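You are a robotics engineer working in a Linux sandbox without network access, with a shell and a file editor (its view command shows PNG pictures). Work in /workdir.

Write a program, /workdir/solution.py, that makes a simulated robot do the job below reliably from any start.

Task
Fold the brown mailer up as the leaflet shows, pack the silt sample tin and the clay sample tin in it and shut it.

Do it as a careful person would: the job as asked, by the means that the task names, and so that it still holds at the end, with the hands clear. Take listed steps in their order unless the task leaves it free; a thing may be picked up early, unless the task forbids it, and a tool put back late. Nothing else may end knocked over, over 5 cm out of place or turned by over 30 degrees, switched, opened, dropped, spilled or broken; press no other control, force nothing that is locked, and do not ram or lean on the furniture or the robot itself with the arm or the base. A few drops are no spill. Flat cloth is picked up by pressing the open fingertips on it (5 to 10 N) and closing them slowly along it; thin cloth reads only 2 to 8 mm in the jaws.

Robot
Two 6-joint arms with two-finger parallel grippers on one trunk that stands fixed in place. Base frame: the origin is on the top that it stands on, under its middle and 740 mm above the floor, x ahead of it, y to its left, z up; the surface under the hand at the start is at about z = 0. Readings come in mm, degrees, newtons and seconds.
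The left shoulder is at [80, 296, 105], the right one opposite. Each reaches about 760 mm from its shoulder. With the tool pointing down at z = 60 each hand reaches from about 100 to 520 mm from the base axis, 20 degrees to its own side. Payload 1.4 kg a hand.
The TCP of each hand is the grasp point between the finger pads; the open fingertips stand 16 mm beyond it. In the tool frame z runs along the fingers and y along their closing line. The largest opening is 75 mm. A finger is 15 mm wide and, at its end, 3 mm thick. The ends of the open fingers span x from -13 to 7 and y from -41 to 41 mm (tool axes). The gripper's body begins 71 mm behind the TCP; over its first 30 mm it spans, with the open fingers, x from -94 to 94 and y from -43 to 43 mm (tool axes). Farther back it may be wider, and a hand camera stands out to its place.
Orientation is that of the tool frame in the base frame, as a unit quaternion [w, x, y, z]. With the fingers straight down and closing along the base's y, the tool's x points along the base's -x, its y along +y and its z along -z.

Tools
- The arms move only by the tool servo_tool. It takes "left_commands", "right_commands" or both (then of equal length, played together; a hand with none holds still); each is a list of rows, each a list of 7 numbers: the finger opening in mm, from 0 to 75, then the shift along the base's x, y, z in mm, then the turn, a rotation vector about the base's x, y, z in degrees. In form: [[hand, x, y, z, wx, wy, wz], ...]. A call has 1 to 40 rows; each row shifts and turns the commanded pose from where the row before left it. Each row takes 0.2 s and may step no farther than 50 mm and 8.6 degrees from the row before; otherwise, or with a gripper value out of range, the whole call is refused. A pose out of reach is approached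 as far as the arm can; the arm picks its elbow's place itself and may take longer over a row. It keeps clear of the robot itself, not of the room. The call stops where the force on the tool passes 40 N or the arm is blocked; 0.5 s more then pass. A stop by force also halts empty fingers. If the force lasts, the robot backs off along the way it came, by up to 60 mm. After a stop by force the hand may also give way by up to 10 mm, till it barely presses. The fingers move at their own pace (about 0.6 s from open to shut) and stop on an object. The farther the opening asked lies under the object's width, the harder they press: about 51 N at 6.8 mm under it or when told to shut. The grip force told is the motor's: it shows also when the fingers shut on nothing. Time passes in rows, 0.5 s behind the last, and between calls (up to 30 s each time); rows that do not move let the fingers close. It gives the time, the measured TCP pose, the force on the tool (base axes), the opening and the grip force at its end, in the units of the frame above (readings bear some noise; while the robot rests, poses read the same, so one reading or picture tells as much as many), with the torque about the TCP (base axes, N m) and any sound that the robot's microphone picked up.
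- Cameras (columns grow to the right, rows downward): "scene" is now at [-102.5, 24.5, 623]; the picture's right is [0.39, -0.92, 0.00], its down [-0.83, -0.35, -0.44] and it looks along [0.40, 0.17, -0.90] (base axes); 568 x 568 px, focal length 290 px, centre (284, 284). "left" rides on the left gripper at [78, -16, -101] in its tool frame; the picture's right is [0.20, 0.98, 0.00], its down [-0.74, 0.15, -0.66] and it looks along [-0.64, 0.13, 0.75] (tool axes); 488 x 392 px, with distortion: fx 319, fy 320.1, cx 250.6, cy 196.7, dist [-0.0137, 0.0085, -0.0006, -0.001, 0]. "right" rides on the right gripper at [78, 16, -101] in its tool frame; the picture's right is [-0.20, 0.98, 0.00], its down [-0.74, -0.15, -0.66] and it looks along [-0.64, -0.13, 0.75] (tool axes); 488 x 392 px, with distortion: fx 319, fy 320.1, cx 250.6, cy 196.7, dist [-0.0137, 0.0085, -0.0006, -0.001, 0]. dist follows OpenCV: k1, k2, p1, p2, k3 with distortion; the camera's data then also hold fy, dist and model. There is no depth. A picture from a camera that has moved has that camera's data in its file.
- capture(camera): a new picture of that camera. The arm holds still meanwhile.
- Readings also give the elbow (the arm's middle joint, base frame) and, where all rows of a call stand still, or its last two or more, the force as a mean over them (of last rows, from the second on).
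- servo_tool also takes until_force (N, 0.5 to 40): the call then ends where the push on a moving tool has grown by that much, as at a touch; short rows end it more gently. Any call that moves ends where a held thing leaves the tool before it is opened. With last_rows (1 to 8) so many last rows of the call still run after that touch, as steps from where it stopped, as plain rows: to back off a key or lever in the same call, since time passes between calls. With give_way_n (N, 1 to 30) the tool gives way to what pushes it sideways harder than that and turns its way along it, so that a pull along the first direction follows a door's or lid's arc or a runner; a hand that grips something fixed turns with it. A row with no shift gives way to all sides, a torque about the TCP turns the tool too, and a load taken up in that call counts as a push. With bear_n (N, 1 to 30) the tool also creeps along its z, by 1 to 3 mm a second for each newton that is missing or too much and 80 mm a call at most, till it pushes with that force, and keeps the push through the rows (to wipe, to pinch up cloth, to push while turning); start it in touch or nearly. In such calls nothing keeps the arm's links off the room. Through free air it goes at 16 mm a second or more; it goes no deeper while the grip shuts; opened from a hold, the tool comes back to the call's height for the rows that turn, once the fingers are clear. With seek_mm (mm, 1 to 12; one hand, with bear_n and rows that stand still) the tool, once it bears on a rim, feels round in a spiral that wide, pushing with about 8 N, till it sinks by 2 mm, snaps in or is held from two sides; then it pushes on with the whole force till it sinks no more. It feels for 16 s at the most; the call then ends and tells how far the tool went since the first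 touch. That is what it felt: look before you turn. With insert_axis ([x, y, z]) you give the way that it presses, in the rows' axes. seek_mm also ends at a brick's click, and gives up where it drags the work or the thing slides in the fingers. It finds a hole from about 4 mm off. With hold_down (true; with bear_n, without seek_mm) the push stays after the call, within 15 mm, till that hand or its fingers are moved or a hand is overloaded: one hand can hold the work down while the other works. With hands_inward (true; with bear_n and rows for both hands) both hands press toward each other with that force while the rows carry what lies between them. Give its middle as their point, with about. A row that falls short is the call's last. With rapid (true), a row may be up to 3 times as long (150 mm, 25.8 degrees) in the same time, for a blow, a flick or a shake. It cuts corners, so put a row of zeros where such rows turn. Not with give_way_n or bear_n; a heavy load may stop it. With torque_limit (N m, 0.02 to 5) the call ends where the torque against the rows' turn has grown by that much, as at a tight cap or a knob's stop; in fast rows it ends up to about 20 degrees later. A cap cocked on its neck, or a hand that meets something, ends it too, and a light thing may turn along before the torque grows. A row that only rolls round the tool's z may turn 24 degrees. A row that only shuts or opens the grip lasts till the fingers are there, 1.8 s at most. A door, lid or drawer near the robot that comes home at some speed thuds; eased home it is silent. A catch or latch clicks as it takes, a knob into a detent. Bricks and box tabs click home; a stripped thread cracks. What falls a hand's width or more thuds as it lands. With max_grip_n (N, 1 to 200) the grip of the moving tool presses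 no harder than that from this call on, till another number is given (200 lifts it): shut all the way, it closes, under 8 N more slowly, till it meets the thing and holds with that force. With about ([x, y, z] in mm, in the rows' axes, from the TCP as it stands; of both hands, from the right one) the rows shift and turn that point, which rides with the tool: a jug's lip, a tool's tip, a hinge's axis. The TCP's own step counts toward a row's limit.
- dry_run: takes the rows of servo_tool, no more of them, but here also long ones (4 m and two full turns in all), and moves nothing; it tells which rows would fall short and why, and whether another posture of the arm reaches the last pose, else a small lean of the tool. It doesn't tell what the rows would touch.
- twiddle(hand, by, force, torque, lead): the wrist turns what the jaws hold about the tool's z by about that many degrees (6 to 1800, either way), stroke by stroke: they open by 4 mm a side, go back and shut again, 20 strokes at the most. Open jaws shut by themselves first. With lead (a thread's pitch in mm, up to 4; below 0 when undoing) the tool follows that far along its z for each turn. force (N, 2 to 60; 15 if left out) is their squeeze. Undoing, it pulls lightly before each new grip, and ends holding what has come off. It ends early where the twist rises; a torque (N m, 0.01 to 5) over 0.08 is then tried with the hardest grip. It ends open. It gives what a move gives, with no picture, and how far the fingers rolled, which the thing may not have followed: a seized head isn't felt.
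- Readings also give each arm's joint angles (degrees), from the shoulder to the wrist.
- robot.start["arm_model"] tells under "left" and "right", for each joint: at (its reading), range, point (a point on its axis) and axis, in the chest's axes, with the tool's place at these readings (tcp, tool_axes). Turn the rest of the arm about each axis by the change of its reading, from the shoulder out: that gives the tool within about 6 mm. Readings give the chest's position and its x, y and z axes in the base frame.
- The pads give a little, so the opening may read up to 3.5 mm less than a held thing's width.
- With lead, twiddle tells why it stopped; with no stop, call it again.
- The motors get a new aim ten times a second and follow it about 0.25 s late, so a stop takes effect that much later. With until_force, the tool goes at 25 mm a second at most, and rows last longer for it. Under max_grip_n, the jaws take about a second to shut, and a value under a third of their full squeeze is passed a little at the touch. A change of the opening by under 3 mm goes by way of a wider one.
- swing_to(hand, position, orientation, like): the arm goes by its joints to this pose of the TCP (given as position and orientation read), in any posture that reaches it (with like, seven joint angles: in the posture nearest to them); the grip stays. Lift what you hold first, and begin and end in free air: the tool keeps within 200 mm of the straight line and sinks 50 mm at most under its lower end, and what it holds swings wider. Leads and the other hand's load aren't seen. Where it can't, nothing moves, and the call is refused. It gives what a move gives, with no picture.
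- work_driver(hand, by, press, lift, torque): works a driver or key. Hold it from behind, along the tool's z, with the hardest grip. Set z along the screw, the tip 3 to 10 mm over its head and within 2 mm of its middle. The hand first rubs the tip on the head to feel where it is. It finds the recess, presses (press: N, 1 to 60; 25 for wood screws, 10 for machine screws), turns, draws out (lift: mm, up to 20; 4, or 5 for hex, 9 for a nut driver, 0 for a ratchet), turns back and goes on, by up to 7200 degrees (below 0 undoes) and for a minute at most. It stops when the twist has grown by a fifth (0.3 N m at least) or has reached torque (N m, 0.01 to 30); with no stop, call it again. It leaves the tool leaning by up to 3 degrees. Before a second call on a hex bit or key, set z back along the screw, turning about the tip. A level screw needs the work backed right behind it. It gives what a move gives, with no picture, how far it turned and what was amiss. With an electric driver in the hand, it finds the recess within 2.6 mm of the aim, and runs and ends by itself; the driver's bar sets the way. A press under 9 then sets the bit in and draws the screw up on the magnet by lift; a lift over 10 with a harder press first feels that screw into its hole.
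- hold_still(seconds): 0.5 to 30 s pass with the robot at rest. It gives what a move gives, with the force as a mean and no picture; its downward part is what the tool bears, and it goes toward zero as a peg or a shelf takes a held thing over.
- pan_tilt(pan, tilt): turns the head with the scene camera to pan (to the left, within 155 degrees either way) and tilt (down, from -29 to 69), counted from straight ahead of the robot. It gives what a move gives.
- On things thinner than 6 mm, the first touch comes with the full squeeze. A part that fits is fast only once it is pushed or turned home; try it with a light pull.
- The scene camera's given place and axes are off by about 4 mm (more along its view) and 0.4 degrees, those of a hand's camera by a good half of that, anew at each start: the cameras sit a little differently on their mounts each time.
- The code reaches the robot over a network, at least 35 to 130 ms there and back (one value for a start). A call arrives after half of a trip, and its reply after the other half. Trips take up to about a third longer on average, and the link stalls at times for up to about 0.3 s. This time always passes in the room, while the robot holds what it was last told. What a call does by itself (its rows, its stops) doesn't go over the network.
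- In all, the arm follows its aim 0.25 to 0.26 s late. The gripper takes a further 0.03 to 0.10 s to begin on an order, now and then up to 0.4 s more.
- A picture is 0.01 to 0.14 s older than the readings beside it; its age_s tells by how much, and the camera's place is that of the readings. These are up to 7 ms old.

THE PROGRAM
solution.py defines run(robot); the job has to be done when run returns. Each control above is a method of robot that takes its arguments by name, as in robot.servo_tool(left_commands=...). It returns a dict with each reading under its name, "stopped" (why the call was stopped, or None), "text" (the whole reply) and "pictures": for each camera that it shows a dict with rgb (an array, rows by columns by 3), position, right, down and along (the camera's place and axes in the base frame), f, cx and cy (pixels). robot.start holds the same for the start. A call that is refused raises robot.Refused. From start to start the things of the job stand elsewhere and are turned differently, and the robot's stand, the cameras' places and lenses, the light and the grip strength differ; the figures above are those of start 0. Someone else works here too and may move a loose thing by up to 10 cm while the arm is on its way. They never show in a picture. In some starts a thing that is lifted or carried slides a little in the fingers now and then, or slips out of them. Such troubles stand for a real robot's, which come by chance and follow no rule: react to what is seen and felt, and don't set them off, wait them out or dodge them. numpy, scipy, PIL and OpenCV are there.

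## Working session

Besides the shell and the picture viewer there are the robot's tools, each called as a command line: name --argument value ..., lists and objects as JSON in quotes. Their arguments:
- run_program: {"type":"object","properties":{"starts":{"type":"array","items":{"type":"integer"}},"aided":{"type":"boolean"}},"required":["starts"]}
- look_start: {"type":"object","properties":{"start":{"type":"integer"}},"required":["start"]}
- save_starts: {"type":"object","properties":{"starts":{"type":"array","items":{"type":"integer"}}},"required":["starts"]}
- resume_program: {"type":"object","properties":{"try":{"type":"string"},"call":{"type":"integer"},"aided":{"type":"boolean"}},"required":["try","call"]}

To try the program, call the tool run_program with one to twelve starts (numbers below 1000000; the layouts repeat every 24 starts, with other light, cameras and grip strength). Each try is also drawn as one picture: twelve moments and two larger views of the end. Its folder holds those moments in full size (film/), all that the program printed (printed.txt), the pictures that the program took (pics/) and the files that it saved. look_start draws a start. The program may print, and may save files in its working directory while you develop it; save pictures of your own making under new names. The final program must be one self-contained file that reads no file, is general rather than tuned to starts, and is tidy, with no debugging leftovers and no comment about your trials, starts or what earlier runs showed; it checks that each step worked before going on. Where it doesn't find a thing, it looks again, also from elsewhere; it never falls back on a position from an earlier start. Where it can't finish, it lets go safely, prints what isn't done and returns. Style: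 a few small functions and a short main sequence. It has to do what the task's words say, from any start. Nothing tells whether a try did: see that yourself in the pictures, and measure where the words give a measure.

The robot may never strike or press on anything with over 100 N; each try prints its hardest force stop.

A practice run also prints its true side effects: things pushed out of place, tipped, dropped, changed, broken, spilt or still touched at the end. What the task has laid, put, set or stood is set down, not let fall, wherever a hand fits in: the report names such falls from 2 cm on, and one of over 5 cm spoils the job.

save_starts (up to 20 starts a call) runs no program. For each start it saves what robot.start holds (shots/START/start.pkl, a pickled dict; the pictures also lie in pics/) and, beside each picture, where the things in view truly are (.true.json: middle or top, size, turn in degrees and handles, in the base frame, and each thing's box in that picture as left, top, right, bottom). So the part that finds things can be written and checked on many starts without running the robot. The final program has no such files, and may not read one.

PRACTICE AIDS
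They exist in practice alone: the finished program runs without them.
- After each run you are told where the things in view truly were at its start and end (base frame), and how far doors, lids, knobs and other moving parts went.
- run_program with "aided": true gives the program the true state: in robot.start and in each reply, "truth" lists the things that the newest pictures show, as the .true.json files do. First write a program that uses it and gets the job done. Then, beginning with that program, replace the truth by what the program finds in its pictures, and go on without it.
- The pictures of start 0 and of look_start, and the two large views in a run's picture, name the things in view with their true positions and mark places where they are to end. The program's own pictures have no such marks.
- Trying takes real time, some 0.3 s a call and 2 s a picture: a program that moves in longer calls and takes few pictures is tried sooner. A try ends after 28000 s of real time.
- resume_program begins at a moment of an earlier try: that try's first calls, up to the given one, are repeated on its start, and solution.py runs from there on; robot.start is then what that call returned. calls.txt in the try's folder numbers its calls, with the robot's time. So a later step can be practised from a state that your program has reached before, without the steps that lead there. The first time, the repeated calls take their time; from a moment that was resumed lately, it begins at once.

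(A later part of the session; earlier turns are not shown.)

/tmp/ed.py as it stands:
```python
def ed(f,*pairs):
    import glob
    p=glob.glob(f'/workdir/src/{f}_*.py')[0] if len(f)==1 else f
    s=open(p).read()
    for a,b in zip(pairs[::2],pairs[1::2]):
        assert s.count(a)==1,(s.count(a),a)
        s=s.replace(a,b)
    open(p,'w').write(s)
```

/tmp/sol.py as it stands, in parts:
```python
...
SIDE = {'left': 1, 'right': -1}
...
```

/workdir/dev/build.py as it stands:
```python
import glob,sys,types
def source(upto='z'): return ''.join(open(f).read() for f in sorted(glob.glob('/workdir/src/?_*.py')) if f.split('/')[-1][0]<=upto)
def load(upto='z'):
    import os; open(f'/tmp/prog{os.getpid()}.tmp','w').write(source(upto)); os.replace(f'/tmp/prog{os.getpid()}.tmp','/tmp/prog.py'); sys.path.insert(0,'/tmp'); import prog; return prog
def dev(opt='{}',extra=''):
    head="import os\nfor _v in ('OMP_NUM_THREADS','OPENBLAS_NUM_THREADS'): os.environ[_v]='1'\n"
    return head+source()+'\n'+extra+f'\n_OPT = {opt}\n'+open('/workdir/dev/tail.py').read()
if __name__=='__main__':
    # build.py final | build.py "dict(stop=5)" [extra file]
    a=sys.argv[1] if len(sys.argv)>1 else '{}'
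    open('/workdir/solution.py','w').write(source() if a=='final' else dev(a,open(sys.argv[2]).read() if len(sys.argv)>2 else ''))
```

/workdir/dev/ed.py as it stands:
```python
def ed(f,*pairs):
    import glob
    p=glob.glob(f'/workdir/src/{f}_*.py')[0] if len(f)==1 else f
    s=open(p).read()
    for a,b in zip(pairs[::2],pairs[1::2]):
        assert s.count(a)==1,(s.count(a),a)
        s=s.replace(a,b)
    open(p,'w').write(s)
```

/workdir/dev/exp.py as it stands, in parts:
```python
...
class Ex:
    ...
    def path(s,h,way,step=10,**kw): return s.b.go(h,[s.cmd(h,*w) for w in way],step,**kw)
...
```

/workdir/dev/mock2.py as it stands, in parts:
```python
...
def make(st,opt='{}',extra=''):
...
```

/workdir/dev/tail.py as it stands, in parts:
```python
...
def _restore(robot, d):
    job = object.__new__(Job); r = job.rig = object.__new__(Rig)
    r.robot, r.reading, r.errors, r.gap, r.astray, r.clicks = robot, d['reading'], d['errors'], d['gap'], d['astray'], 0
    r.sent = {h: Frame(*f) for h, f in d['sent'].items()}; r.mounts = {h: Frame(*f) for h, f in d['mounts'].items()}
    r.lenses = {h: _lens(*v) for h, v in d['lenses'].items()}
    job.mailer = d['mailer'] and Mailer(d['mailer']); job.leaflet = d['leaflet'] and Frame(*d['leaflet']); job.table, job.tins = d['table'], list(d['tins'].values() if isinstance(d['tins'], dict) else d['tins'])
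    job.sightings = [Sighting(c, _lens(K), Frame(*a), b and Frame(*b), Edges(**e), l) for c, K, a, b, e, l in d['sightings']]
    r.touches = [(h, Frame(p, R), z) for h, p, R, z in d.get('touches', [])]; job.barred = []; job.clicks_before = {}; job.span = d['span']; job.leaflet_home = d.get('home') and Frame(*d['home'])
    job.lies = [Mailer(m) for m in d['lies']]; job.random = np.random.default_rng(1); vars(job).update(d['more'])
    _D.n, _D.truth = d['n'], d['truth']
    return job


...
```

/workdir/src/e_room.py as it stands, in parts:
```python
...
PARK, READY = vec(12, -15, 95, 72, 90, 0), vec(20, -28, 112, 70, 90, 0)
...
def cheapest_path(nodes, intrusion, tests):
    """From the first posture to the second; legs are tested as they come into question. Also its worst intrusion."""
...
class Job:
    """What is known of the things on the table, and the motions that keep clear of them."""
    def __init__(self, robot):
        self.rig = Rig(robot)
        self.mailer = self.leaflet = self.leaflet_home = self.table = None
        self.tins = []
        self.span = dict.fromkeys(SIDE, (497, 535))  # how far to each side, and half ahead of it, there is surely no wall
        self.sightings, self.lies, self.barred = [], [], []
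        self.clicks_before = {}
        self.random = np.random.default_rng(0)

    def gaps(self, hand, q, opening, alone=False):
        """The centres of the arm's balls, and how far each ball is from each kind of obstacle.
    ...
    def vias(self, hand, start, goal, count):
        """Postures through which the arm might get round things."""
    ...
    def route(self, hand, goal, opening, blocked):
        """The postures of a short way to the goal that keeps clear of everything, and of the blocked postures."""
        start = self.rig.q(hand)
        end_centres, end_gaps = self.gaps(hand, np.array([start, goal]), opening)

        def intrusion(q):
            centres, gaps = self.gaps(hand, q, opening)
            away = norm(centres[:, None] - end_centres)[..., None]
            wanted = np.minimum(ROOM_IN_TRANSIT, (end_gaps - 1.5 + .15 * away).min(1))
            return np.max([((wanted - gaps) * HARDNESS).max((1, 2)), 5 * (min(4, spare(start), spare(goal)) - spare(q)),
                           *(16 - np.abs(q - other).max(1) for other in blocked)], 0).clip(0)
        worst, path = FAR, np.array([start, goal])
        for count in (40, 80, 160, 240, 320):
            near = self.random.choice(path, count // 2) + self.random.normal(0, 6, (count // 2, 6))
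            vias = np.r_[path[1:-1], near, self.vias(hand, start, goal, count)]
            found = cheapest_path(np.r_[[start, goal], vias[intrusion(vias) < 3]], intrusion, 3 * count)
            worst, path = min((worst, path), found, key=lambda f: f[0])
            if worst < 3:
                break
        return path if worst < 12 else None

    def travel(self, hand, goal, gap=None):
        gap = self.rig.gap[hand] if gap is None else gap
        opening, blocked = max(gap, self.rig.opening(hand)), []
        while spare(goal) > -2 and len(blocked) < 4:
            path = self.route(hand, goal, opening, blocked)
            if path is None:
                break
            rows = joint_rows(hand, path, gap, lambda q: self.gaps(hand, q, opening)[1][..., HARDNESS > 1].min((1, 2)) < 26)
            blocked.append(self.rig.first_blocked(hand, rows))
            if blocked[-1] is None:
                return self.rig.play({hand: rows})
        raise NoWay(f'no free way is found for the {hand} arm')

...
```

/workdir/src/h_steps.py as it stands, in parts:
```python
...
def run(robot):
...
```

```bash
cd /workdir/dev; python3 - <<'E'
from ed import ed
ed('e', """        self.clicks_before = {}
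""", """        self.clicks_before = {}
        self.trail = dict.fromkeys(SIDE, PARK[None])  # postures that each arm has lately come through
""",
"vias = np.r_[path[1:-1], near, self.vias(hand, start, goal, count)]", "vias = np.r_[path[1:-1], self.trail[hand], near, self.vias(hand, start, goal, count)]",
"""            if blocked[-1] is None:
""", """            if blocked[-1] is None:
                self.trail[hand] = np.r_[path[::-1], self.trail[hand]][:12]
""")
ed('/workdir/dev/tail.py', "job.barred = [];", "job.barred = []; job.trail = dict.fromkeys(SIDE, PARK[None]);")
E
(timeout 550 python3 mock2.py "dict(steps=lambda s:s,stop=5)" 13 > /tmp/o13.txt 2>&1; tail -3 /tmp/o13.txt; grep -E "MOCK|no route|TROUBLE" /tmp/trace13.txt | cut -c1-250)
```

```text
# 13 trouble 4 79 NoWay('no free way is found for the right arm') ['lay_blank:1459', 'push_blank:1426', 'park:960'] 
ALL OK 223.19999999999987 
   pics 33 cpu 95 pushes 12
1   MOCK left servo_tool<travel<park<survey<persist {'wall': -66}
4   MOCK right servo_tool<travel<park<survey<persist {'wall': -67}
74   no route right [130.9  11.7 107.6  59.6 102.9  17.3] goal [94.9 30.8 79.3 72.7 86.  96. ] travel<reach<push_blank<lay_blank<persist
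74   no route right [130.9  11.7 107.6  59.6 102.9  17.3] goal [ 94.9  29.1  81.8  67.5  58.1 -81.1] travel<reach<push_blank<lay_blank<persist
79   no route right [125.8  -1.  122.5  70.6  86.3 -94. ] goal [ 94.5  22.5  92.2  50.2  61.8 -80.4] travel<reach<push_blank<lay_blank<persist
79   no route right [125.8  -1.  122.5  70.6  86.3 -94. ] goal [ 12. -15.  95.  72.  90.   0.] travel<park<push_blank<lay_blank<persist
79 TROUBLE NoWay('no free way is found for the right arm') ['lay_blank:1459', '_g:2094', 'push_blank:1426', 'park:960', 'travel:949'] 
79   MOCK right servo_tool<let_go<withdraw<persist {'self': -3, 'joint': 1}
81   MOCK right servo_tool<travel<park<withdraw<persist {'self': -1, 'joint': 3}
```

```bash
cd /workdir/dev; cat mock2.py | head -80; sed -n 55,90p /tmp/trace13.txt | cut -c1-200; cat st.py
```

```text
"""mock: a perfect robot; look() and calibration do nothing; the first picture is the start's"""
import sys,os,pickle,json,time; sys.path.insert(0,'/workdir/dev'); os.environ['OMP_NUM_THREADS']=os.environ['OPENBLAS_NUM_THREADS']='1'
import build
def make(st,opt='{}',extra=''):
    G={'__name__':'sol'}; import types; M=types.ModuleType('sol'); sys.modules['sol']=M; G=M.__dict__
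    src=build.dev(opt,extra); open('/tmp/sol.py','w').write(src); exec(compile(src,'/tmp/sol.py','exec'),G); G['_OPT']['mock']=1; np=G['np']; S=M
    start=pickle.load(open(f'/workdir/shots/{st}/start.pkl','rb')); T={t['name']:t for t in json.load(open(f'/workdir/shots/{st}/pics/000_scene.true.json'))['things']}
    TT={t['name']:t for c in ('left','right','scene') for t in json.load(open(f'/workdir/shots/{st}/pics/000_{c}.true.json'))['things']}
    class Mock:
        class Refused(Exception): pass
        def __init__(s):
            s.start=start; s.t=0; s.g={h:75 for h in S.SIDE}; s.pics=0; s.worst={}
            s.f={h:S.Frame(S.vec(*start[h+'_position']),S.Rotation.from_quat(np.roll(start[h+'_orientation'],-1)).as_matrix()) for h in S.SIDE}
        def reply(s):
            r=dict(text='',stopped=None,clock=s.t)
            for h,f in s.f.items():
                r[h+'_position']=f.p; r[h+'_orientation']=np.roll(S.Rotation.from_matrix(f.R).as_quat(),1); r[h+'_joint angles']=[0]*7; r[h+'_wrist_force']=[0,0,0]
                r[h+'_finger_gap']=s.g[h] if s.g[h]>0 else 45 if s.held.get(h) else 2.3
            return r
        held={}; tins=[]
        def grab(s,h,g):
            p=S.true_tool(h,s.f[h],S._D.job.rig.errors[h]).out(S.TIP)
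            if g==0 and s.g[h]>50:
                n=len(s.tins); s.tins=[t for t in s.tins if S.norm(t-p)>15]; s.held[h]=len(s.tins)<n
            if g>50 and s.held.get(h): s.held[h]=False; s.tins.append(p*[1,1,0])
        def servo_tool(s,**kw):
            rows={h:kw[h+'_commands'] for h in S.SIDE if h+'_commands' in kw}; job=S._D.job
            for h,v in rows.items():
                Q=[]
                for r in np.array(v):
                    assert S.norm(r[1:4])<=50 and S.norm(r[4:])<=8.6 and 0<=r[0]<=75,r; f=s.f[h]; s.f[h]=f=S.Frame(f.p+r[1:4],S.from_rotvec(r[4:])@f.R); s.grab(h,r[0]); s.g[h]=r[0]; Q.append(S.posture(h,f.p,f.R))
                Q=np.array(Q); g=job.gaps(h,Q,s.g[h])[1]; w=S._where()
                if 'travel' not in w: g[:,S.IS_FINGER,2:5]=99; g[:,:,2]=99
                m=np.r_[g.min((0,1)),S.spare(Q).min()]; bad={k:round(x) for k,x,l in zip(('self','other','card','table','tin','leaf','wall','joint'),m,(3,6,3,3,3,10,0,3)) if x<l}
                c=S.ball_centres(h,Q,s.g[h]); wy=(np.abs(c[...,1])+S.BALL_RADIUS).max()
                pass
                if bad: S._say('  MOCK',h,w[:50],bad)
            s.t+=.6+.2*len(v); return s.reply()
        def hold_still(s,seconds): s.t+=seconds; return s.reply()
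        def capture(s,camera): return dict(text='',pictures={camera:start['pictures'][camera]})
        def __getattr__(s,n): return lambda **kw:s.reply()
    mock=Mock()
    def look(job,**k): mock.pics+=1; return 1
    S.Job.look=look
    def survey(job):
        first=job.rig.picture('scene',data=start['pictures']['scene'])[0]; job.leaflet=S.find_leaflet([first])
        t=T['brown mailer']; job.mailer=S.Mailer(dict(x=t['centre'][0],y=t['centre'][1],yaw=t['yaw'])); job.table=S.table_map(first,job.mailer)
        job.tins=[S.vec(*t['centre'][:2],0) for t in (TT['silt sample tin'],TT['clay sample tin'])]; mock.tins=list(job.tins); S.note_tins(job,None); S.widen_span(job,job.mailer.frame.out(S.EDGE_POINT))
        job.park(*S.SIDE)
    def learn(job):
        for h in S.SIDE:
            for q in S.spread_views(job,h,7):
                try: job.travel(h,q); mock.pics+=1
                except S.NoWay: S._say('MOCK view skipped')
            job.park(h)
    S.STEPS=tuple((n,{'survey':survey,'learn_errors':learn}.get(f.__name__,f),*a) for n,f,*a in S.STEPS)
    _fl=S.find_leaflet; S.find_leaflet=lambda p,m=None:None if S._D.job.mailer else _fl(p)
    S.find_tins=lambda p:list(mock.tins); S.Job.picture=lambda j,c:None
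    S.Rig.land=lambda r,h,w:(r.follow(h,[w]),np.zeros(3))[1]; S.Rig.pin=lambda r,h,w:r.follow(h,[w])
    S.Rig.clicks=property(lambda r:S._D.n*2,lambda r,v:None)
    return S,mock
if __name__=='__main__':
    os.makedirs(f'/tmp/w{os.getpid()}',exist_ok=True); os.chdir(f'/tmp/w{os.getpid()}')
    for st in sys.argv[2:]:
        S,mock=make(int(st),sys.argv[1]); t0=time.time(); print('#',st,end=' '); S.run(mock); print('   pics',mock.pics,'cpu',round(time.time()-t0),'pushes',sum(' push ' in l for l in S._D.lines))
        os.rename('trace.txt',f'/tmp/trace{st}.txt')
import sys,pickle,types,os,glob; sys.path.insert(0,'/workdir/dev'); os.environ['OMP_NUM_THREADS']=os.environ['OPENBLAS_NUM_THREADS']='1'
import build, numpy as np
def module():
    M=types.ModuleType('sol'); sys.modules['sol']=M; src=build.dev('{}'); open('/tmp/sol.py','w').write(src); exec(compile(src,'/tmp/sol.py','exec'),M.__dict__); return M
S=module()
def job(run,k):
    d=pickle.load(open(glob.glob(f'/workdir/runs/{run}*/states.pkl')[0],'rb'))[k]; j=S._restore(None,d); S._D.job=j; return j
def log(run): return pickle.load(open(glob.glob(f'/workdir/runs/{run}*/log.pkl')[0],'rb'))
```

```bash
cd /workdir; cat src/a_geometry.py
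```

```text
"""Folds the brown mailer as its leaflet shows, packs the two sample tins in it and shuts it.

Units are mm, degrees and newtons. The mailer's own frame has its origin under the middle of the base panel, u towards
the right side wall, v towards the lid and z up. Strokes are written in that frame for the right hand and are
mirrored for the left.
"""
import re
from contextlib import suppress
from dataclasses import dataclass, replace
from itertools import product

import cv2
import numpy as np
from scipy.ndimage import distance_transform_edt, map_coordinates
from scipy.optimize import least_squares
from scipy.sparse.csgraph import dijkstra
from scipy.spatial.transform import Rotation

X, Y, Z = np.eye(3)
SIDE = {'left': 1, 'right': -1}
OTHER = {'left': 'right', 'right': 'left'}


class Trouble(Exception):
    """A step did not work."""


class NoWay(Trouble):
    """A hand cannot work at a place, and has touched nothing."""


# ---------------------------------------------------------------- geometry

def vec(*values):
    return np.array(values, float)


def norm(v):
    return np.linalg.norm(v, axis=-1)


def heading(degrees):
    a = np.radians(degrees)
    return np.stack([np.cos(a), np.sin(a), 0 * a], -1)


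def bearing(v):
    return np.degrees(np.arctan2(v[..., 1], v[..., 0]))


def wrap(degrees):
    return (degrees + 180) % 360 - 180


def rot(axis, degrees):
    a, k = np.radians(degrees)[..., None, None], np.cross(np.eye(3), axis)
    return np.eye(3) + np.sin(a) * k + (1 - np.cos(a)) * (k @ k)


def from_rotvec(degrees):
    return Rotation.from_rotvec(degrees, degrees=True).as_matrix()


def to_rotvec(R):
    return Rotation.from_matrix(R).as_rotvec(degrees=True)


def apply(R, v):
    return (R @ v[..., None])[..., 0]


def aim(azimuth, lean, roll):
    """Tool axes with the wrist leaning towards the azimuth; the camera is at azimuth + roll."""
    return rot(Z, azimuth) @ rot(Y, lean) @ rot(Z, roll) @ np.diag([1., -1, -1])


@dataclass
class Frame:
    p: np.ndarray
    R: np.ndarray

    def out(self, points):
        return points @ self.R.T + self.p

    def into(self, points):
        return (points - self.p) @ self.R

    def __matmul__(self, inner):
        return Frame(self.out(inner.p), self.R @ inner.R)

    def inverse(self):
        return Frame(-self.p @ self.R, self.R.T)


def nudged(values):
    """The frame of a shift and a rotation vector."""
    return Frame(values[:3], from_rotvec(values[3:6]))


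# ---------------------------------------------------------------- the arms' shape

LINKS = np.array([(20, 0, 41), (0, 0, 264), (-60, 0, 245), (0, 0, 73.5), (0, 0, 0), (44.2, 0, 166.5)])
LIMITS = np.array([(-148, -88, 28, -88, 2, -118), (173, 118, 175, 88, 178, 118)], float)
STIFFNESS = vec(250, 330, 330, 17, 17, 9)  # of the joints, N m per radian
MASSES = ((1, (0, 0, 132), 1.4), (2, (-30, 0, 122), 1.0), (3, (0, 0, 37), .45), (5, (0, 0, 20), .4),
          (5, (10, 0, 90), .7))
TIP = vec(1, 0, 14.2)  # between the fingertips, from the TCP

# Balls that cover the robot: link (6: from the TCP), middle as on the left arm, radius.
BALLS = np.array(
    [(0, 0, 0, 0, 45), (0, 12, 0, 38, 54)] + [(1, 0, 0, z, 38) for z in (50, 100, 150, 200)] + [(1, 0, 0, 264, 50)]
    + [(2, -50, 0, 10, 42)] + [(2, -60, 0, z, 33) for z in (60, 110, 160, 205)]
    + [(3, 0, 0, 0, 47), (3, -20, 0, 36, 37), (3, -66, 0, 72, 46), (4, 0, 0, -8, 32), (4, 0, 0, 30, 30)]
    + [(6, -44, 0, -102, 30)] + [(6, x, y, -72, 17) for x in (-80, -45, -10) for y in (-28, 0, 28)]
    + [(6, 85, -17, -109, 19), (6, 55, -13, -108, 11), (6, 30, -10, -108, 11), (6, 5, -8, -108, 11)], float)
FINGER_BALLS = np.array([(1, 1, 11, 6), (-3, 2, 1, 9), (-3, 4, -14, 10), (-19, 4, -13, 9), (-5, 7, -33, 12),
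                         (-28, 7, -31, 12), (-7, 11, -51, 14), (-42, 11, -49, 14)], float)
BALL_LINK = np.r_[BALLS[:, 0], [6] * 2 * len(FINGER_BALLS)].astype(int)
BALL_RADIUS = np.r_[BALLS[:, 4], FINGER_BALLS[:, 3], FINGER_BALLS[:, 3]]
STAND = np.array([(-9, 0, 28, 56), (-14, 0, 84, 41)] + [(8 - z * .27, 0, z, 27) for z in range(125, 380, 35)]
                 + [(8 - z * .27, 0, z, 41 - z * .047) for z in range(400, 560, 25)], float)
PLATES = np.array([(58, y, z) for y in (-370, -230, 230, 370) for z in (10, 48)], float)


def arm_base(hand):
    return vec(60, 300 * SIDE[hand], 0)


def chain(hand, q):
    """Places of the six joints and the TCP, the links' axes and the joints' axes, for any array of postures."""
    s, q = SIDE[hand], np.asarray(q, float) - [0, 0, 0, 0, 90, 0]
    local = np.array([-s * Z, Y, Y, Y, -s * X, -s * Z])
    R = [rot(local[0], q[..., 0])]
    for j in range(1, 6):
        R.append(R[-1] @ rot(local[j], q[..., j]))
    R = np.stack(R, -3)
    steps = apply(R, LINKS)
    points = arm_base(hand) + 64 * Z + np.cumsum(np.insert(steps, 0, 0, axis=-2), -2)
    return points, R, apply(R, local)


def tool_frame(hand, q):
    points, R, _ = chain(hand, q)
    return Frame(points[..., 6, :], R[..., 5, :, :])


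def posture(hand, p, R):
    """Joint angles that put the TCP at p with axes R."""
    s, upper, fore = SIDE[hand], norm(LINKS[1]), norm(LINKS[2])
    wrist = p - R @ LINKS[5] - arm_base(hand)
    yaw = bearing(wrist)
    R = rot(Z, -yaw) @ R
    bend = np.degrees(np.arcsin(np.clip(-R[..., 1, 2], -1, 1)))
    pitch = (np.degrees(np.arctan2(R[..., 0, 2], R[..., 2, 2])) + 45) % 360 - 45
    roll = bearing((rot(X, -bend) @ rot(Y, -pitch) @ R)[..., 0])
    r = norm(wrist[..., :2]) - 20 - 73.5 * np.sin(np.radians(pitch))
    z = wrist[..., 2] - 105 - 73.5 * np.cos(np.radians(pitch))
    stretch = (r * r + z * z - upper ** 2 - fore ** 2) / (2 * upper * fore)
    knee = np.arccos(np.clip(stretch, -1, 1))
    shoulder = np.degrees(np.arctan2(r, z) - np.arctan2(fore * np.sin(knee), upper + fore * np.cos(knee)))
    elbow = np.degrees(knee + np.arctan2(60, 245))
    return np.stack([-s * yaw, shoulder, elbow, pitch - shoulder - elbow, 90 - s * bend, -s * roll], -1)


def spare(q):
    """How many degrees the joints keep from their limits, and from bringing the wrist over the arm's base."""
    out = np.sin(np.radians(np.cumsum(q[..., 1:4], -1) - [0, 13.8, 0])) @ [264, 252, 73.5] + 20
    return np.minimum(np.minimum(q - LIMITS[0], LIMITS[1] - q).min(-1), (out - 45) / 4)


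def ball_centres(hand, q, gap):
    points, R, _ = chain(hand, q)
    finger = FINGER_BALLS[:, :3] + Y * gap / 2
    local = np.r_[BALLS[:, 1:4], finger, finger * [1, -1, 1]] * [1, SIDE[hand], 1]
    return points[..., BALL_LINK, :] + apply(R[..., np.minimum(BALL_LINK, 5), :, :], local)


def weight_torques(hand, q):
    points, R, axes = chain(hand, q)
    torques = np.zeros(np.shape(q))
    for link, middle, mass in MASSES:
        lever = (points[..., link, :] + R[..., link, :, :] @ middle)[..., None, :] - points[..., :6, :]
        torques += (np.cross(lever, -Z * mass * 9.81e-3) * axes).sum(-1) * (np.arange(6) <= link)
    return torques


# An arm's errors: joint offsets (6), sag per N m (4), shift and tilt of its base (5), its camera's mount (6).
ARM_ERROR_MEAN = np.r_[[0] * 6, .1, .1, .6, .6, [0] * 11]
ARM_ERROR_SPREAD = np.r_[[3] * 6, .1, .1, .3, .5, 8, 8, 8, 1, 1, 2, 2, 2, .3, .3, .3]
ARM_HEIGHT_ERROR = np.eye(21)[12]
HEAD_ERROR_SPREAD = vec(3, 3, 5, .4, .4, .4)


def joint_errors(hand, q, errors):
    return errors[:6] + np.r_[0, errors[6:10], 0] * weight_torques(hand, q)


def stand_error(hand, errors):
    return nudged(np.r_[arm_base(hand) + errors[10:13], errors[13:15], 0]) @ Frame(-arm_base(hand), np.eye(3))


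def true_tool(hand, reading, errors):
    """Where the tool truly is when it reads so."""
    q = posture(hand, reading.p, reading.R)
    return stand_error(hand, errors) @ tool_frame(hand, q + joint_errors(hand, q, errors))
```

```bash
cd /workdir/dev; grep -n -B8 -A3 "79 TROUBLE" /tmp/trace13.txt | cut -c1-200; cat > tt.py <<'E'
import mock2,os
os.makedirs('/tmp/wq',exist_ok=True); os.chdir('/tmp/wq')
S,mock=mock2.make(13,"dict(stop=5)"); np=S.np
r=S.Job.route
def route(job,hand,goal,opening,blocked):
    p=r(job,hand,goal,opening,blocked)
    if p is None and np.abs(goal-S.PARK).max()<1:
        q=job.rig.q(hand); print('start',q,'trail',job.trail[hand][:7])
        g=job.gaps(hand,q[None],opening)[1][0]; print(g.min(0),g.argmin(0))
        for t in job.trail[hand][:7]:
            g=job.gaps(hand,np.linspace(q,t,12),opening)[1]; print(g.min((0,1)), g.min(0).argmin(0))
        T=job.trail[hand]
        for a,b in zip(T,T[1:7]):
            g=job.gaps(hand,np.linspace(a,b,12),opening)[1]; print('leg',g.min((0,1)), g.min(0).argmin(0))
        os._exit(0)
    return p
S.Job.route=route
S.run(mock)
E
timeout 500 python3 -u tt.py
```

```text
18-74   no route right [130.9  11.7 107.6  59.6 102.9  17.3] goal [94.9 30.8 79.3 72.7 86.  96. ] travel<reach<push_blank<lay_blank<persist
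19-74  push False 583 [-124.8  135.7] len 143 turn -31 
20-74   no route right [130.9  11.7 107.6  59.6 102.9  17.3] goal [ 94.9  29.1  81.8  67.5  58.1 -81.1] travel<reach<push_blank<lay_blank<persist
21-74  push False 588 [-124.8  135.7] len 65 turn -14 
22-79  push True 714 [ -68.  -121.5] len 32 turn -6 
23-79   no route right [125.8  -1.  122.5  70.6  86.3 -94. ] goal [ 94.5  22.5  92.2  50.2  61.8 -80.4] travel<reach<push_blank<lay_blank<persist
24-79  push False 591 [-124.8  135.7] len 143 turn -31 
25-79   no route right [125.8  -1.  122.5  70.6  86.3 -94. ] goal [ 12. -15.  95.  72.  90.   0.] travel<park<push_blank<lay_blank<persist
26:79 TROUBLE NoWay('no free way is found for the right arm') ['lay_blank:1459', '_g:2094', 'push_blank:1426', 'park:960', 'travel:949'] 
27-79   MOCK right servo_tool<let_go<withdraw<persist {'self': -3, 'joint': 1}
28-81   MOCK right servo_tool<travel<park<withdraw<persist {'self': -1, 'joint': 3}
29-87  push True 581 [-124.8  135.7] len 89 turn -19 
start [125.8  -1.  122.5  70.6  86.3 -94. ] trail [[131.3 -11.  130.5  75.4  84.6 -87.8]
 [130.9  11.7 107.6  59.6 102.9  17.3]
 [143.9 -13.6 131.9  66.5 101.5  30.4]
 [ 92.9 -42.1 130.   53.1  70.9   6.7]
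 [ 47.7   4.7 116.6  44.7  62.8 -62.2]
 [ 60.7  11.3 107.8  38.7  64.8 -48.5]
 [ 73.7 -16.2 135.1  66.9  83.7 -49.3]]
[ 13.2 279.7  30.9  33.9 184.6  63.4 112.2] [14 27 31 31  2 20  7]
[ 13.2 279.7  30.9  33.9 177.8  63.4 112.1] [14 27 31 31  2 20  7]
[ 13.2 279.7  30.9  33.9 184.6  51.5 112.1] [14 27 31 31  2 18  7]
[ 10.  279.7  30.9  33.9 175.1  48.1 112.1] [27 27 31 31  2 14  7]
[-23.5 279.7  30.9  33.9 153.6  63.4  75.9] [14 27 31 31  2 20  6]
[-54.3 143.9  22.6  25.6 184.6  63.4 112.2] [14 14 31 31  2 20  7]
[-49.7  94.9  25.5  28.5 184.6  63.4 112.1] [14 14 31 31  2 20  7]
[-38.1 247.1  30.9  33.9 175.8  63.4 112.1] [14 14 31 31  2 20  7]
leg [ 21.9 287.3  36.4  34.7 177.8  46.4 110.9] [12 20 39 39  2 18  7]
leg [ 21.9 287.3  36.9  34.7 175.1  38.3 110.6] [12 20 31 39  2 14  7]
leg [ 25.4 312.5  75.9  41.7 153.6  48.1  75. ] [14 14 31 39  2 14  6]
leg [ 44.1 167.6  29.9  32.9 153.6 183.2  75.9] [27 14 39 31  2 39  6]
leg [152.1  94.9  29.9  32.9 187.7 243.1 113.3] [21 14 39 31  2  2  7]
leg [ 23.8  94.9  31.9  34.8 175.8 223.  110.7] [40 14 31 31  2 18  7]
```

```bash
cd /workdir/dev; python3 - <<'E'
from ed import ed
ed('e', "vias = np.r_[path[1:-1], self.trail[hand], near, self.vias(hand, start, goal, count)]", "vias = np.r_[path[1:-1], near, self.vias(hand, start, goal, count)]",
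"""            if worst < 3:
                break
        return path if worst < 12 else None
""", """            if worst < 3:
                return path
        back = cheapest_path(np.r_[[start, goal, PARK], self.trail[hand]], intrusion, 200)
        worst, path = min((worst, path), back, key=lambda f: f[0])
        return path if worst < 12 else None
""",
"self.trail[hand] = np.r_[path[::-1], self.trail[hand]][:12]", "self.trail[hand] = np.r_[path[::-1], self.trail[hand]][:20]")
E
(timeout 550 python3 mock2.py "dict(steps=lambda s:s,stop=5)" 13 > /tmp/o13.txt 2>&1; tail -3 /tmp/o13.txt; grep -E "MOCK|no route|TROUBLE" /tmp/trace13.txt | cut -c1-250); python3 build.py "dict(tries=4)"
```

```text
# 13 ALL OK 216.79999999999993 
   pics 30 cpu 36 pushes 10
1   MOCK left servo_tool<travel<park<survey<persist {'wall': -66}
4   MOCK right servo_tool<travel<park<survey<persist {'wall': -67}
```

run_program --starts '[101,117,118,109,115,97,99,104,105,100,98,103]' --aided true

```text
start 101: the program ran to its end; ended at 1358 s after 732 calls; force stops 0; side effects: none; picture: runs/091_start101/film.png
truly, at the start (base frame, mm): brown mailer middle [248.0, -348.0, 2.0], turned -75.0 degrees; silt sample tin middle [40.0, 87.0, 12.0], turned 22.0 degrees; brown mailer inside top [251.0, -347.0, 3.0], turned -75.0 degrees; clay sample tin middle [434.0, -499.0, 12.0], turned -161.0 degrees; brown mailer right front ear middle [198.0, -473.0, 2.0], turned to -0.0 degrees (shut 90.0, open 0.0); brown mailer right wall top middle [286.0, -490.0, 2.0], turned to 0.0 degrees (shut 90.0, open 0.0); brown mailer right inner wall middle [293.0, -519.0, 2.0], turned to 0.0 degrees (shut 90.0, open 0.0); brown mailer right outer wall middle [278.0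, -460.0, 2.0], turned to -0.0 degrees (shut 90.0, open 0.0); brown mailer front wall middle [169.0, -369.0, 2.0], turned to 0.0 degrees (shut 90.0, open 0.0); brown mailer right back ear middle [353.0, -432.0, 2.0], turned to 0.0 degrees (shut 90.0, open 0.0); brown mailer back wall middle [326.0, -327.0, 2.0], turned to -0.0 degrees (shut 90.0, open 0.0); brown mailer left front ear middle [142.0, -264.0, 2.0], turned to -0.0 degrees (shut 90.0, open 0.0); brown mailer right lid wing middle [429.0, -400.0, 2.0], turned to 0.0 degrees (shut 90.0, open 0.0); brown mailer left outer wall middle [218.0, -236.0, 2.0], turned to -0.0 degrees (shut 90.0, open 0.0); mailer leaflet middle [543.0, -94.0, 133.0], turned -51.0 degrees; brown mailer left wall top middle [210.0, -206.0, 2.0], turned to 0.0 degrees (shut 90.0, open 0.0)
truly, at the end (base frame, mm): brown mailer middle [208.0, -48.0, 2.0], turned -96.0 degrees; silt sample tin middle [202.0, -76.0, 15.0], turned -104.0 degrees; brown mailer right wall top middle [200.0, -133.0, 57.0], turned to 81.2 degrees (shut 90.0, open 0.0); brown mailer right back ear middle [229.0, -135.0, 27.0], turned to 89.5 degrees (shut 90.0, open 0.0); brown mailer right inner wall middle [200.0, -129.0, 31.0], turned to 98.0 degrees (shut 90.0, open 0.0); brown mailer left wall top middle [217.0, 37.0, 57.0], turned to 82.3 degrees (shut 90.0, open 0.0); brown mailer back wall middle [261.0, -53.0, 29.0], turned to 91.4 degrees (shut 90.0, open 0.0); brown mailer lid middle [209.0, -48.0, 54.0], turned to 90.8 degrees (shut 90.0, open 0.0); brown mailer left inner wall middle [217.0, 33.0, 30.0], turned to 96.9 degrees (shut 90.0, open 0.0); mailer leaflet middle [537.0, -98.0, 133.0], turned -51.0 degrees; brown mailer front wall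 middle [154.0, -42.0, 29.0], turned to 89.0 degrees (shut 90.0, open 0.0)
truly, parts that move: brown mailer right front ear turns from 90 (shut) to 0 (open) degrees: -0 at the start, -66.1 to 156.3 on the way, 89.5 at the end; brown mailer right wall top turns from 90 (shut) to 0 (open) degrees: 0 at the start, 0 to 81.2 on the way, 81.2 at the end; brown mailer right inner wall turns from 90 (shut) to 0 (open) degrees: 0 at the start, 0 to 110.8 on the way, 98 at the end; brown mailer right outer wall turns from 90 (shut) to 0 (open) degrees: -0 at the start, -0 to 90.6 on the way, 89.6 at the end; brown mailer front wall turns from 90 (shut) to 0 (open) degrees: 0 at the start, 0 to 157.1 on the way, 89 at the end; brown mailer right back ear turns from 90 (shut) to 0 (open) degrees: 0 at the start, -52.6 to 162.4 on the way, 89.5 at the end; brown mailer back wall turns from 90 (shut) to 0 (open) degrees: -0 at the start, -0 to 154.4 on the way, 91.4 at the end; brown mailer left front ear turns from 90 (shut) to 0 (open) degrees: -0 at the start, -66.1 to 161.6 on the way, 89.5 at the end
trouble 6 354 Trouble('the back panel does not stay folded') ['lift_lid:1758', 'check:1709'] back=18 rwi=27 @108,1,-96
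ALL OK 1358.1 front=89 back=91 lid=91 flap=89 lfea=90 lbea=90 lwi=96 lwa=90 lri=82 lli=97 rfea=90 rbea=90 rwi=96 rwa=90 rri=81 rli=98 @208,-48,-96

start 117: the program ran to its end; ended at 1394 s after 684 calls; force stops 0; side effects: none; picture: runs/091_start117/film.png
truly, at the start (base frame, mm): brown mailer middle [281.0, -305.0, 2.0], turned -79.0 degrees; silt sample tin middle [126.0, -89.0, 12.0], turned -70.0 degrees; brown mailer inside top [285.0, -304.0, 3.0], turned -79.0 degrees; clay sample tin middle [408.0, -582.0, 12.0], turned 132.0 degrees; brown mailer right front ear middle [222.0, -427.0, 2.0], turned to -0.0 degrees (shut 90.0, open 0.0); brown mailer right inner wall middle [313.0, -479.0, 2.0], turned to 0.0 degrees (shut 90.0, open 0.0); brown mailer right wall top middle [308.0, -450.0, 2.0], turned to 0.0 degrees (shut 90.0, open 0.0); brown mailer right outer wall middle [302.0, -419.0, 2.0], turned to -0.0 degrees (shut 90.0, open 0.0); brown mailer front wall middle [201.0, -320.0, 2.0], turned to 0.0 degrees (shut 90.0, open 0.0); brown mailer right back ear middle [380.0, -397.0, 2.0], turned to 0.0 degrees (shut 90.0, open 0.0); mailer leaflet middle [496.0, -51.0, 133.0], turned -34.0 degrees; brown mailer back wall middle [361.0, -290.0, 2.0], turned to -0.0 degrees (shut 90.0, open 0.0); brown mailer left front ear middle [183.0, -213.0, 2.0], turned to -0.0 degrees (shut 90.0, open 0.0); brown mailer right lid wing middle [458.0, -371.0, 2.0], turned to 0.0 degrees (shut 90.0, open 0.0); brown mailer left outer wall middle [260.0, -191.0, 2.0], turned to -0.0 degrees (shut 90.0, open 0.0); brown mailer lid middle [440.0, -276.0, 2.0], turned to -0.0 degrees (shut 90.0, open 0.0)
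truly, at the end (base frame, mm): silt sample tin middle [141.0, -76.0, 15.0], turned 17.0 degrees; brown mailer right wall top middle [169.0, -136.0, 57.0], turned to 79.5 degrees (shut 90.0, open 0.0); brown mailer right outer wall middle [169.0, -139.0, 29.0], turned to 89.6 degrees (shut 90.0, open 0.0); brown mailer right inner wall middle [169.0, -132.0, 31.0], turned to 99.6 degrees (shut 90.0, open 0.0); brown mailer lid middle [180.0, -51.0, 87.0], turned to 53.6 degrees (shut 90.0, open 0.0); brown mailer tuck flap middle [113.0, -50.0, 119.0], turned to 28.4 degrees (shut 90.0, open 0.0); brown mailer left wall top middle [171.0, 35.0, 57.0], turned to 80.3 degrees (shut 90.0, open 0.0); mailer leaflet middle [513.0, -56.0, 133.0], turned -35.0 degrees; brown mailer left outer wall middle [171.0, 38.0, 29.0], turned to 89.6 degrees (shut 90.0, open 0.0); brown mailer left inner wall middle [171.0, 31.0, 31.0], turned to 98.9 degrees (shut 90.0, open 0.0); brown mailer front wall middle [116.0, -50.0, 29.0], turned to 91.4 degrees (shut 90.0, open 0.0)
truly, parts that move: brown mailer right front ear turns from 90 (shut) to 0 (open) degrees: -0 at the start, -59.2 to 163.5 on the way, 89.5 at the end; brown mailer right inner wall turns from 90 (shut) to 0 (open) degrees: 0 at the start, 0 to 112.2 on the way, 99.6 at the end; brown mailer right wall top turns from 90 (shut) to 0 (open) degrees: 0 at the start, 0 to 83.9 on the way, 79.5 at the end; brown mailer right outer wall turns from 90 (shut) to 0 (open) degrees: -0 at the start, -0 to 91.1 on the way, 89.6 at the end; brown mailer front wall turns from 90 (shut) to 0 (open) degrees: 0 at the start, 0 to 154.9 on the way, 91.4 at the end; brown mailer right back ear turns from 90 (shut) to 0 (open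) degrees: 0 at the start, -55.6 to 155.2 on the way, 89.5 at the end; brown mailer back wall turns from 90 (shut) to 0 (open) degrees: -0 at the start, -0 to 155.3 on the way, 91.4 at the end; brown mailer left front ear turns from 90 (shut) to 0 (open) degrees: -0 at the start, -32.3 to 101.9 on the way, 89.5 at the end
trouble 15 628 Trouble('the left wing panel does not stay folded') ['fold_lid:1973', 'check:1709'] front=91 back=91 lid=7 flap=53 lfea=90 lbea=90 lwi=17 lwa=90 lri=80 lli=99 rfea=90 rbea=90 rwi=94 rwa=90 rri=80 rli=100 @211,-45,-91
trouble 16 658 Trouble('the lid panel does not stay folded') ['shut_lid:1980', 'check:1709'] front=91 back=91 lid=54 flap=47 lfea=90 lbea=90 lwi=96 lwa=90 lri=80 lli=99 rfea=90 rbea=90 rwi=94 rwa=90 rri=80 rli=100 @237,-49,-90
ALL OK 1394.0 front=91 back=91 lid=54 flap=28 lfea=90 lbea=90 lwi=96 lwa=90 lri=80 lli=99 rfea=90 rbea=90 rwi=94 rwa=90 rri=80 rli=100 @237,-49,-90

start 118: the program ran to its end; ended at 1470 s after 796 calls; force stops 0; side effects: none; picture: runs/091_start118/film.png
truly, at the start (base frame, mm): brown mailer middle [232.0, -369.0, 2.0], turned -23.0 degrees; silt sample tin middle [132.0, -67.0, 12.0], turned -123.0 degrees; brown mailer inside top [234.0, -365.0, 3.0], turned -23.0 degrees; clay sample tin middle [582.0, -493.0, 12.0], turned -166.0 degrees; brown mailer front wall middle [200.0, -443.0, 2.0], turned to 0.0 degrees (shut 90.0, open 0.0); brown mailer right front ear middle [300.0, -485.0, 2.0], turned to -0.0 degrees (shut 90.0, open 0.0); brown mailer right outer wall middle [339.0, -415.0, 2.0], turned to -0.0 degrees (shut 90.0, open 0.0); brown mailer left outer wall middle [126.0, -323.0, 2.0], turned to -0.0 degrees (shut 90.0, open 0.0); brown mailer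 right wall top middle [367.0, -427.0, 2.0], turned to 0.0 degrees (shut 90.0, open 0.0); brown mailer right inner wall middle [395.0, -439.0, 2.0], turned to 0.0 degrees (shut 90.0, open 0.0); brown mailer left inner wall middle [69.0, -298.0, 2.0], turned to 0.0 degrees (shut 90.0, open 0.0); brown mailer back wall middle [264.0, -294.0, 2.0], turned to -0.0 degrees (shut 90.0, open 0.0); brown mailer right back ear middle [363.0, -338.0, 2.0], turned to 0.0 degrees (shut 90.0, open 0.0); brown mailer left back ear middle [164.0, -252.0, 2.0], turned to 0.0 degrees (shut 90.0, open 0.0); mailer leaflet middle [487.0, -66.0, 133.0], turned -45.0 degrees; brown mailer lid middle [296.0, -220.0, 2.0], turned to -0.0 degrees (shut 90.0, open 0.0)
truly, at the end (base frame, mm): silt sample tin middle [143.0, -71.0, 15.0], turned -46.0 degrees; brown mailer right wall top middle [144.0, -125.0, 57.0], turned to 82.6 degrees (shut 90.0, open 0.0); brown mailer right inner wall middle [144.0, -121.0, 30.0], turned to 96.6 degrees (shut 90.0, open 0.0); mailer leaflet middle [501.0, -77.0, 133.0], turned -46.0 degrees; brown mailer left wall top middle [153.0, 45.0, 57.0], turned to 82.3 degrees (shut 90.0, open 0.0); brown mailer lid middle [148.0, -40.0, 55.0], turned to 90.3 degrees (shut 90.0, open 0.0); brown mailer left outer wall middle [153.0, 48.0, 29.0], turned to 89.5 degrees (shut 90.0, open 0.0); brown mailer left inner wall middle [153.0, 41.0, 30.0], turned to 96.9 degrees (shut 90.0, open 0.0); brown mailer front wall middle [94.0, -37.0, 29.0], turned to 89.0 degrees (shut 90.0, open 0.0)
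truly, parts that move: brown mailer front wall turns from 90 (shut) to 0 (open) degrees: 0 at the start, -0.1 to 158.1 on the way, 89 at the end; brown mailer right front ear turns from 90 (shut) to 0 (open) degrees: -0 at the start, -69.5 to 165.6 on the way, 89.5 at the end; brown mailer right outer wall turns from 90 (shut) to 0 (open) degrees: -0 at the start, -0 to 90.7 on the way, 89.5 at the end; brown mailer left outer wall turns from 90 (shut) to 0 (open) degrees: -0 at the start, -0.1 to 90.6 on the way, 89.5 at the end; brown mailer right wall top turns from 90 (shut) to 0 (open) degrees: 0 at the start, -0.2 to 82.9 on the way, 82.6 at the end; brown mailer right inner wall turns from 90 (shut) to 0 (open) degrees: 0 at the start, 0 to 109.2 on the way, 96.6 at the end; brown mailer left inner wall turns from 90 (shut) to 0 (open) degrees: 0 at the start, 0 to 109.2 on the way, 96.9 at the end; brown mailer back wall turns from 90 (shut) to 0 (open) degrees: -0 at the start, -0 to 157.8 on the way, 91.4 at the end
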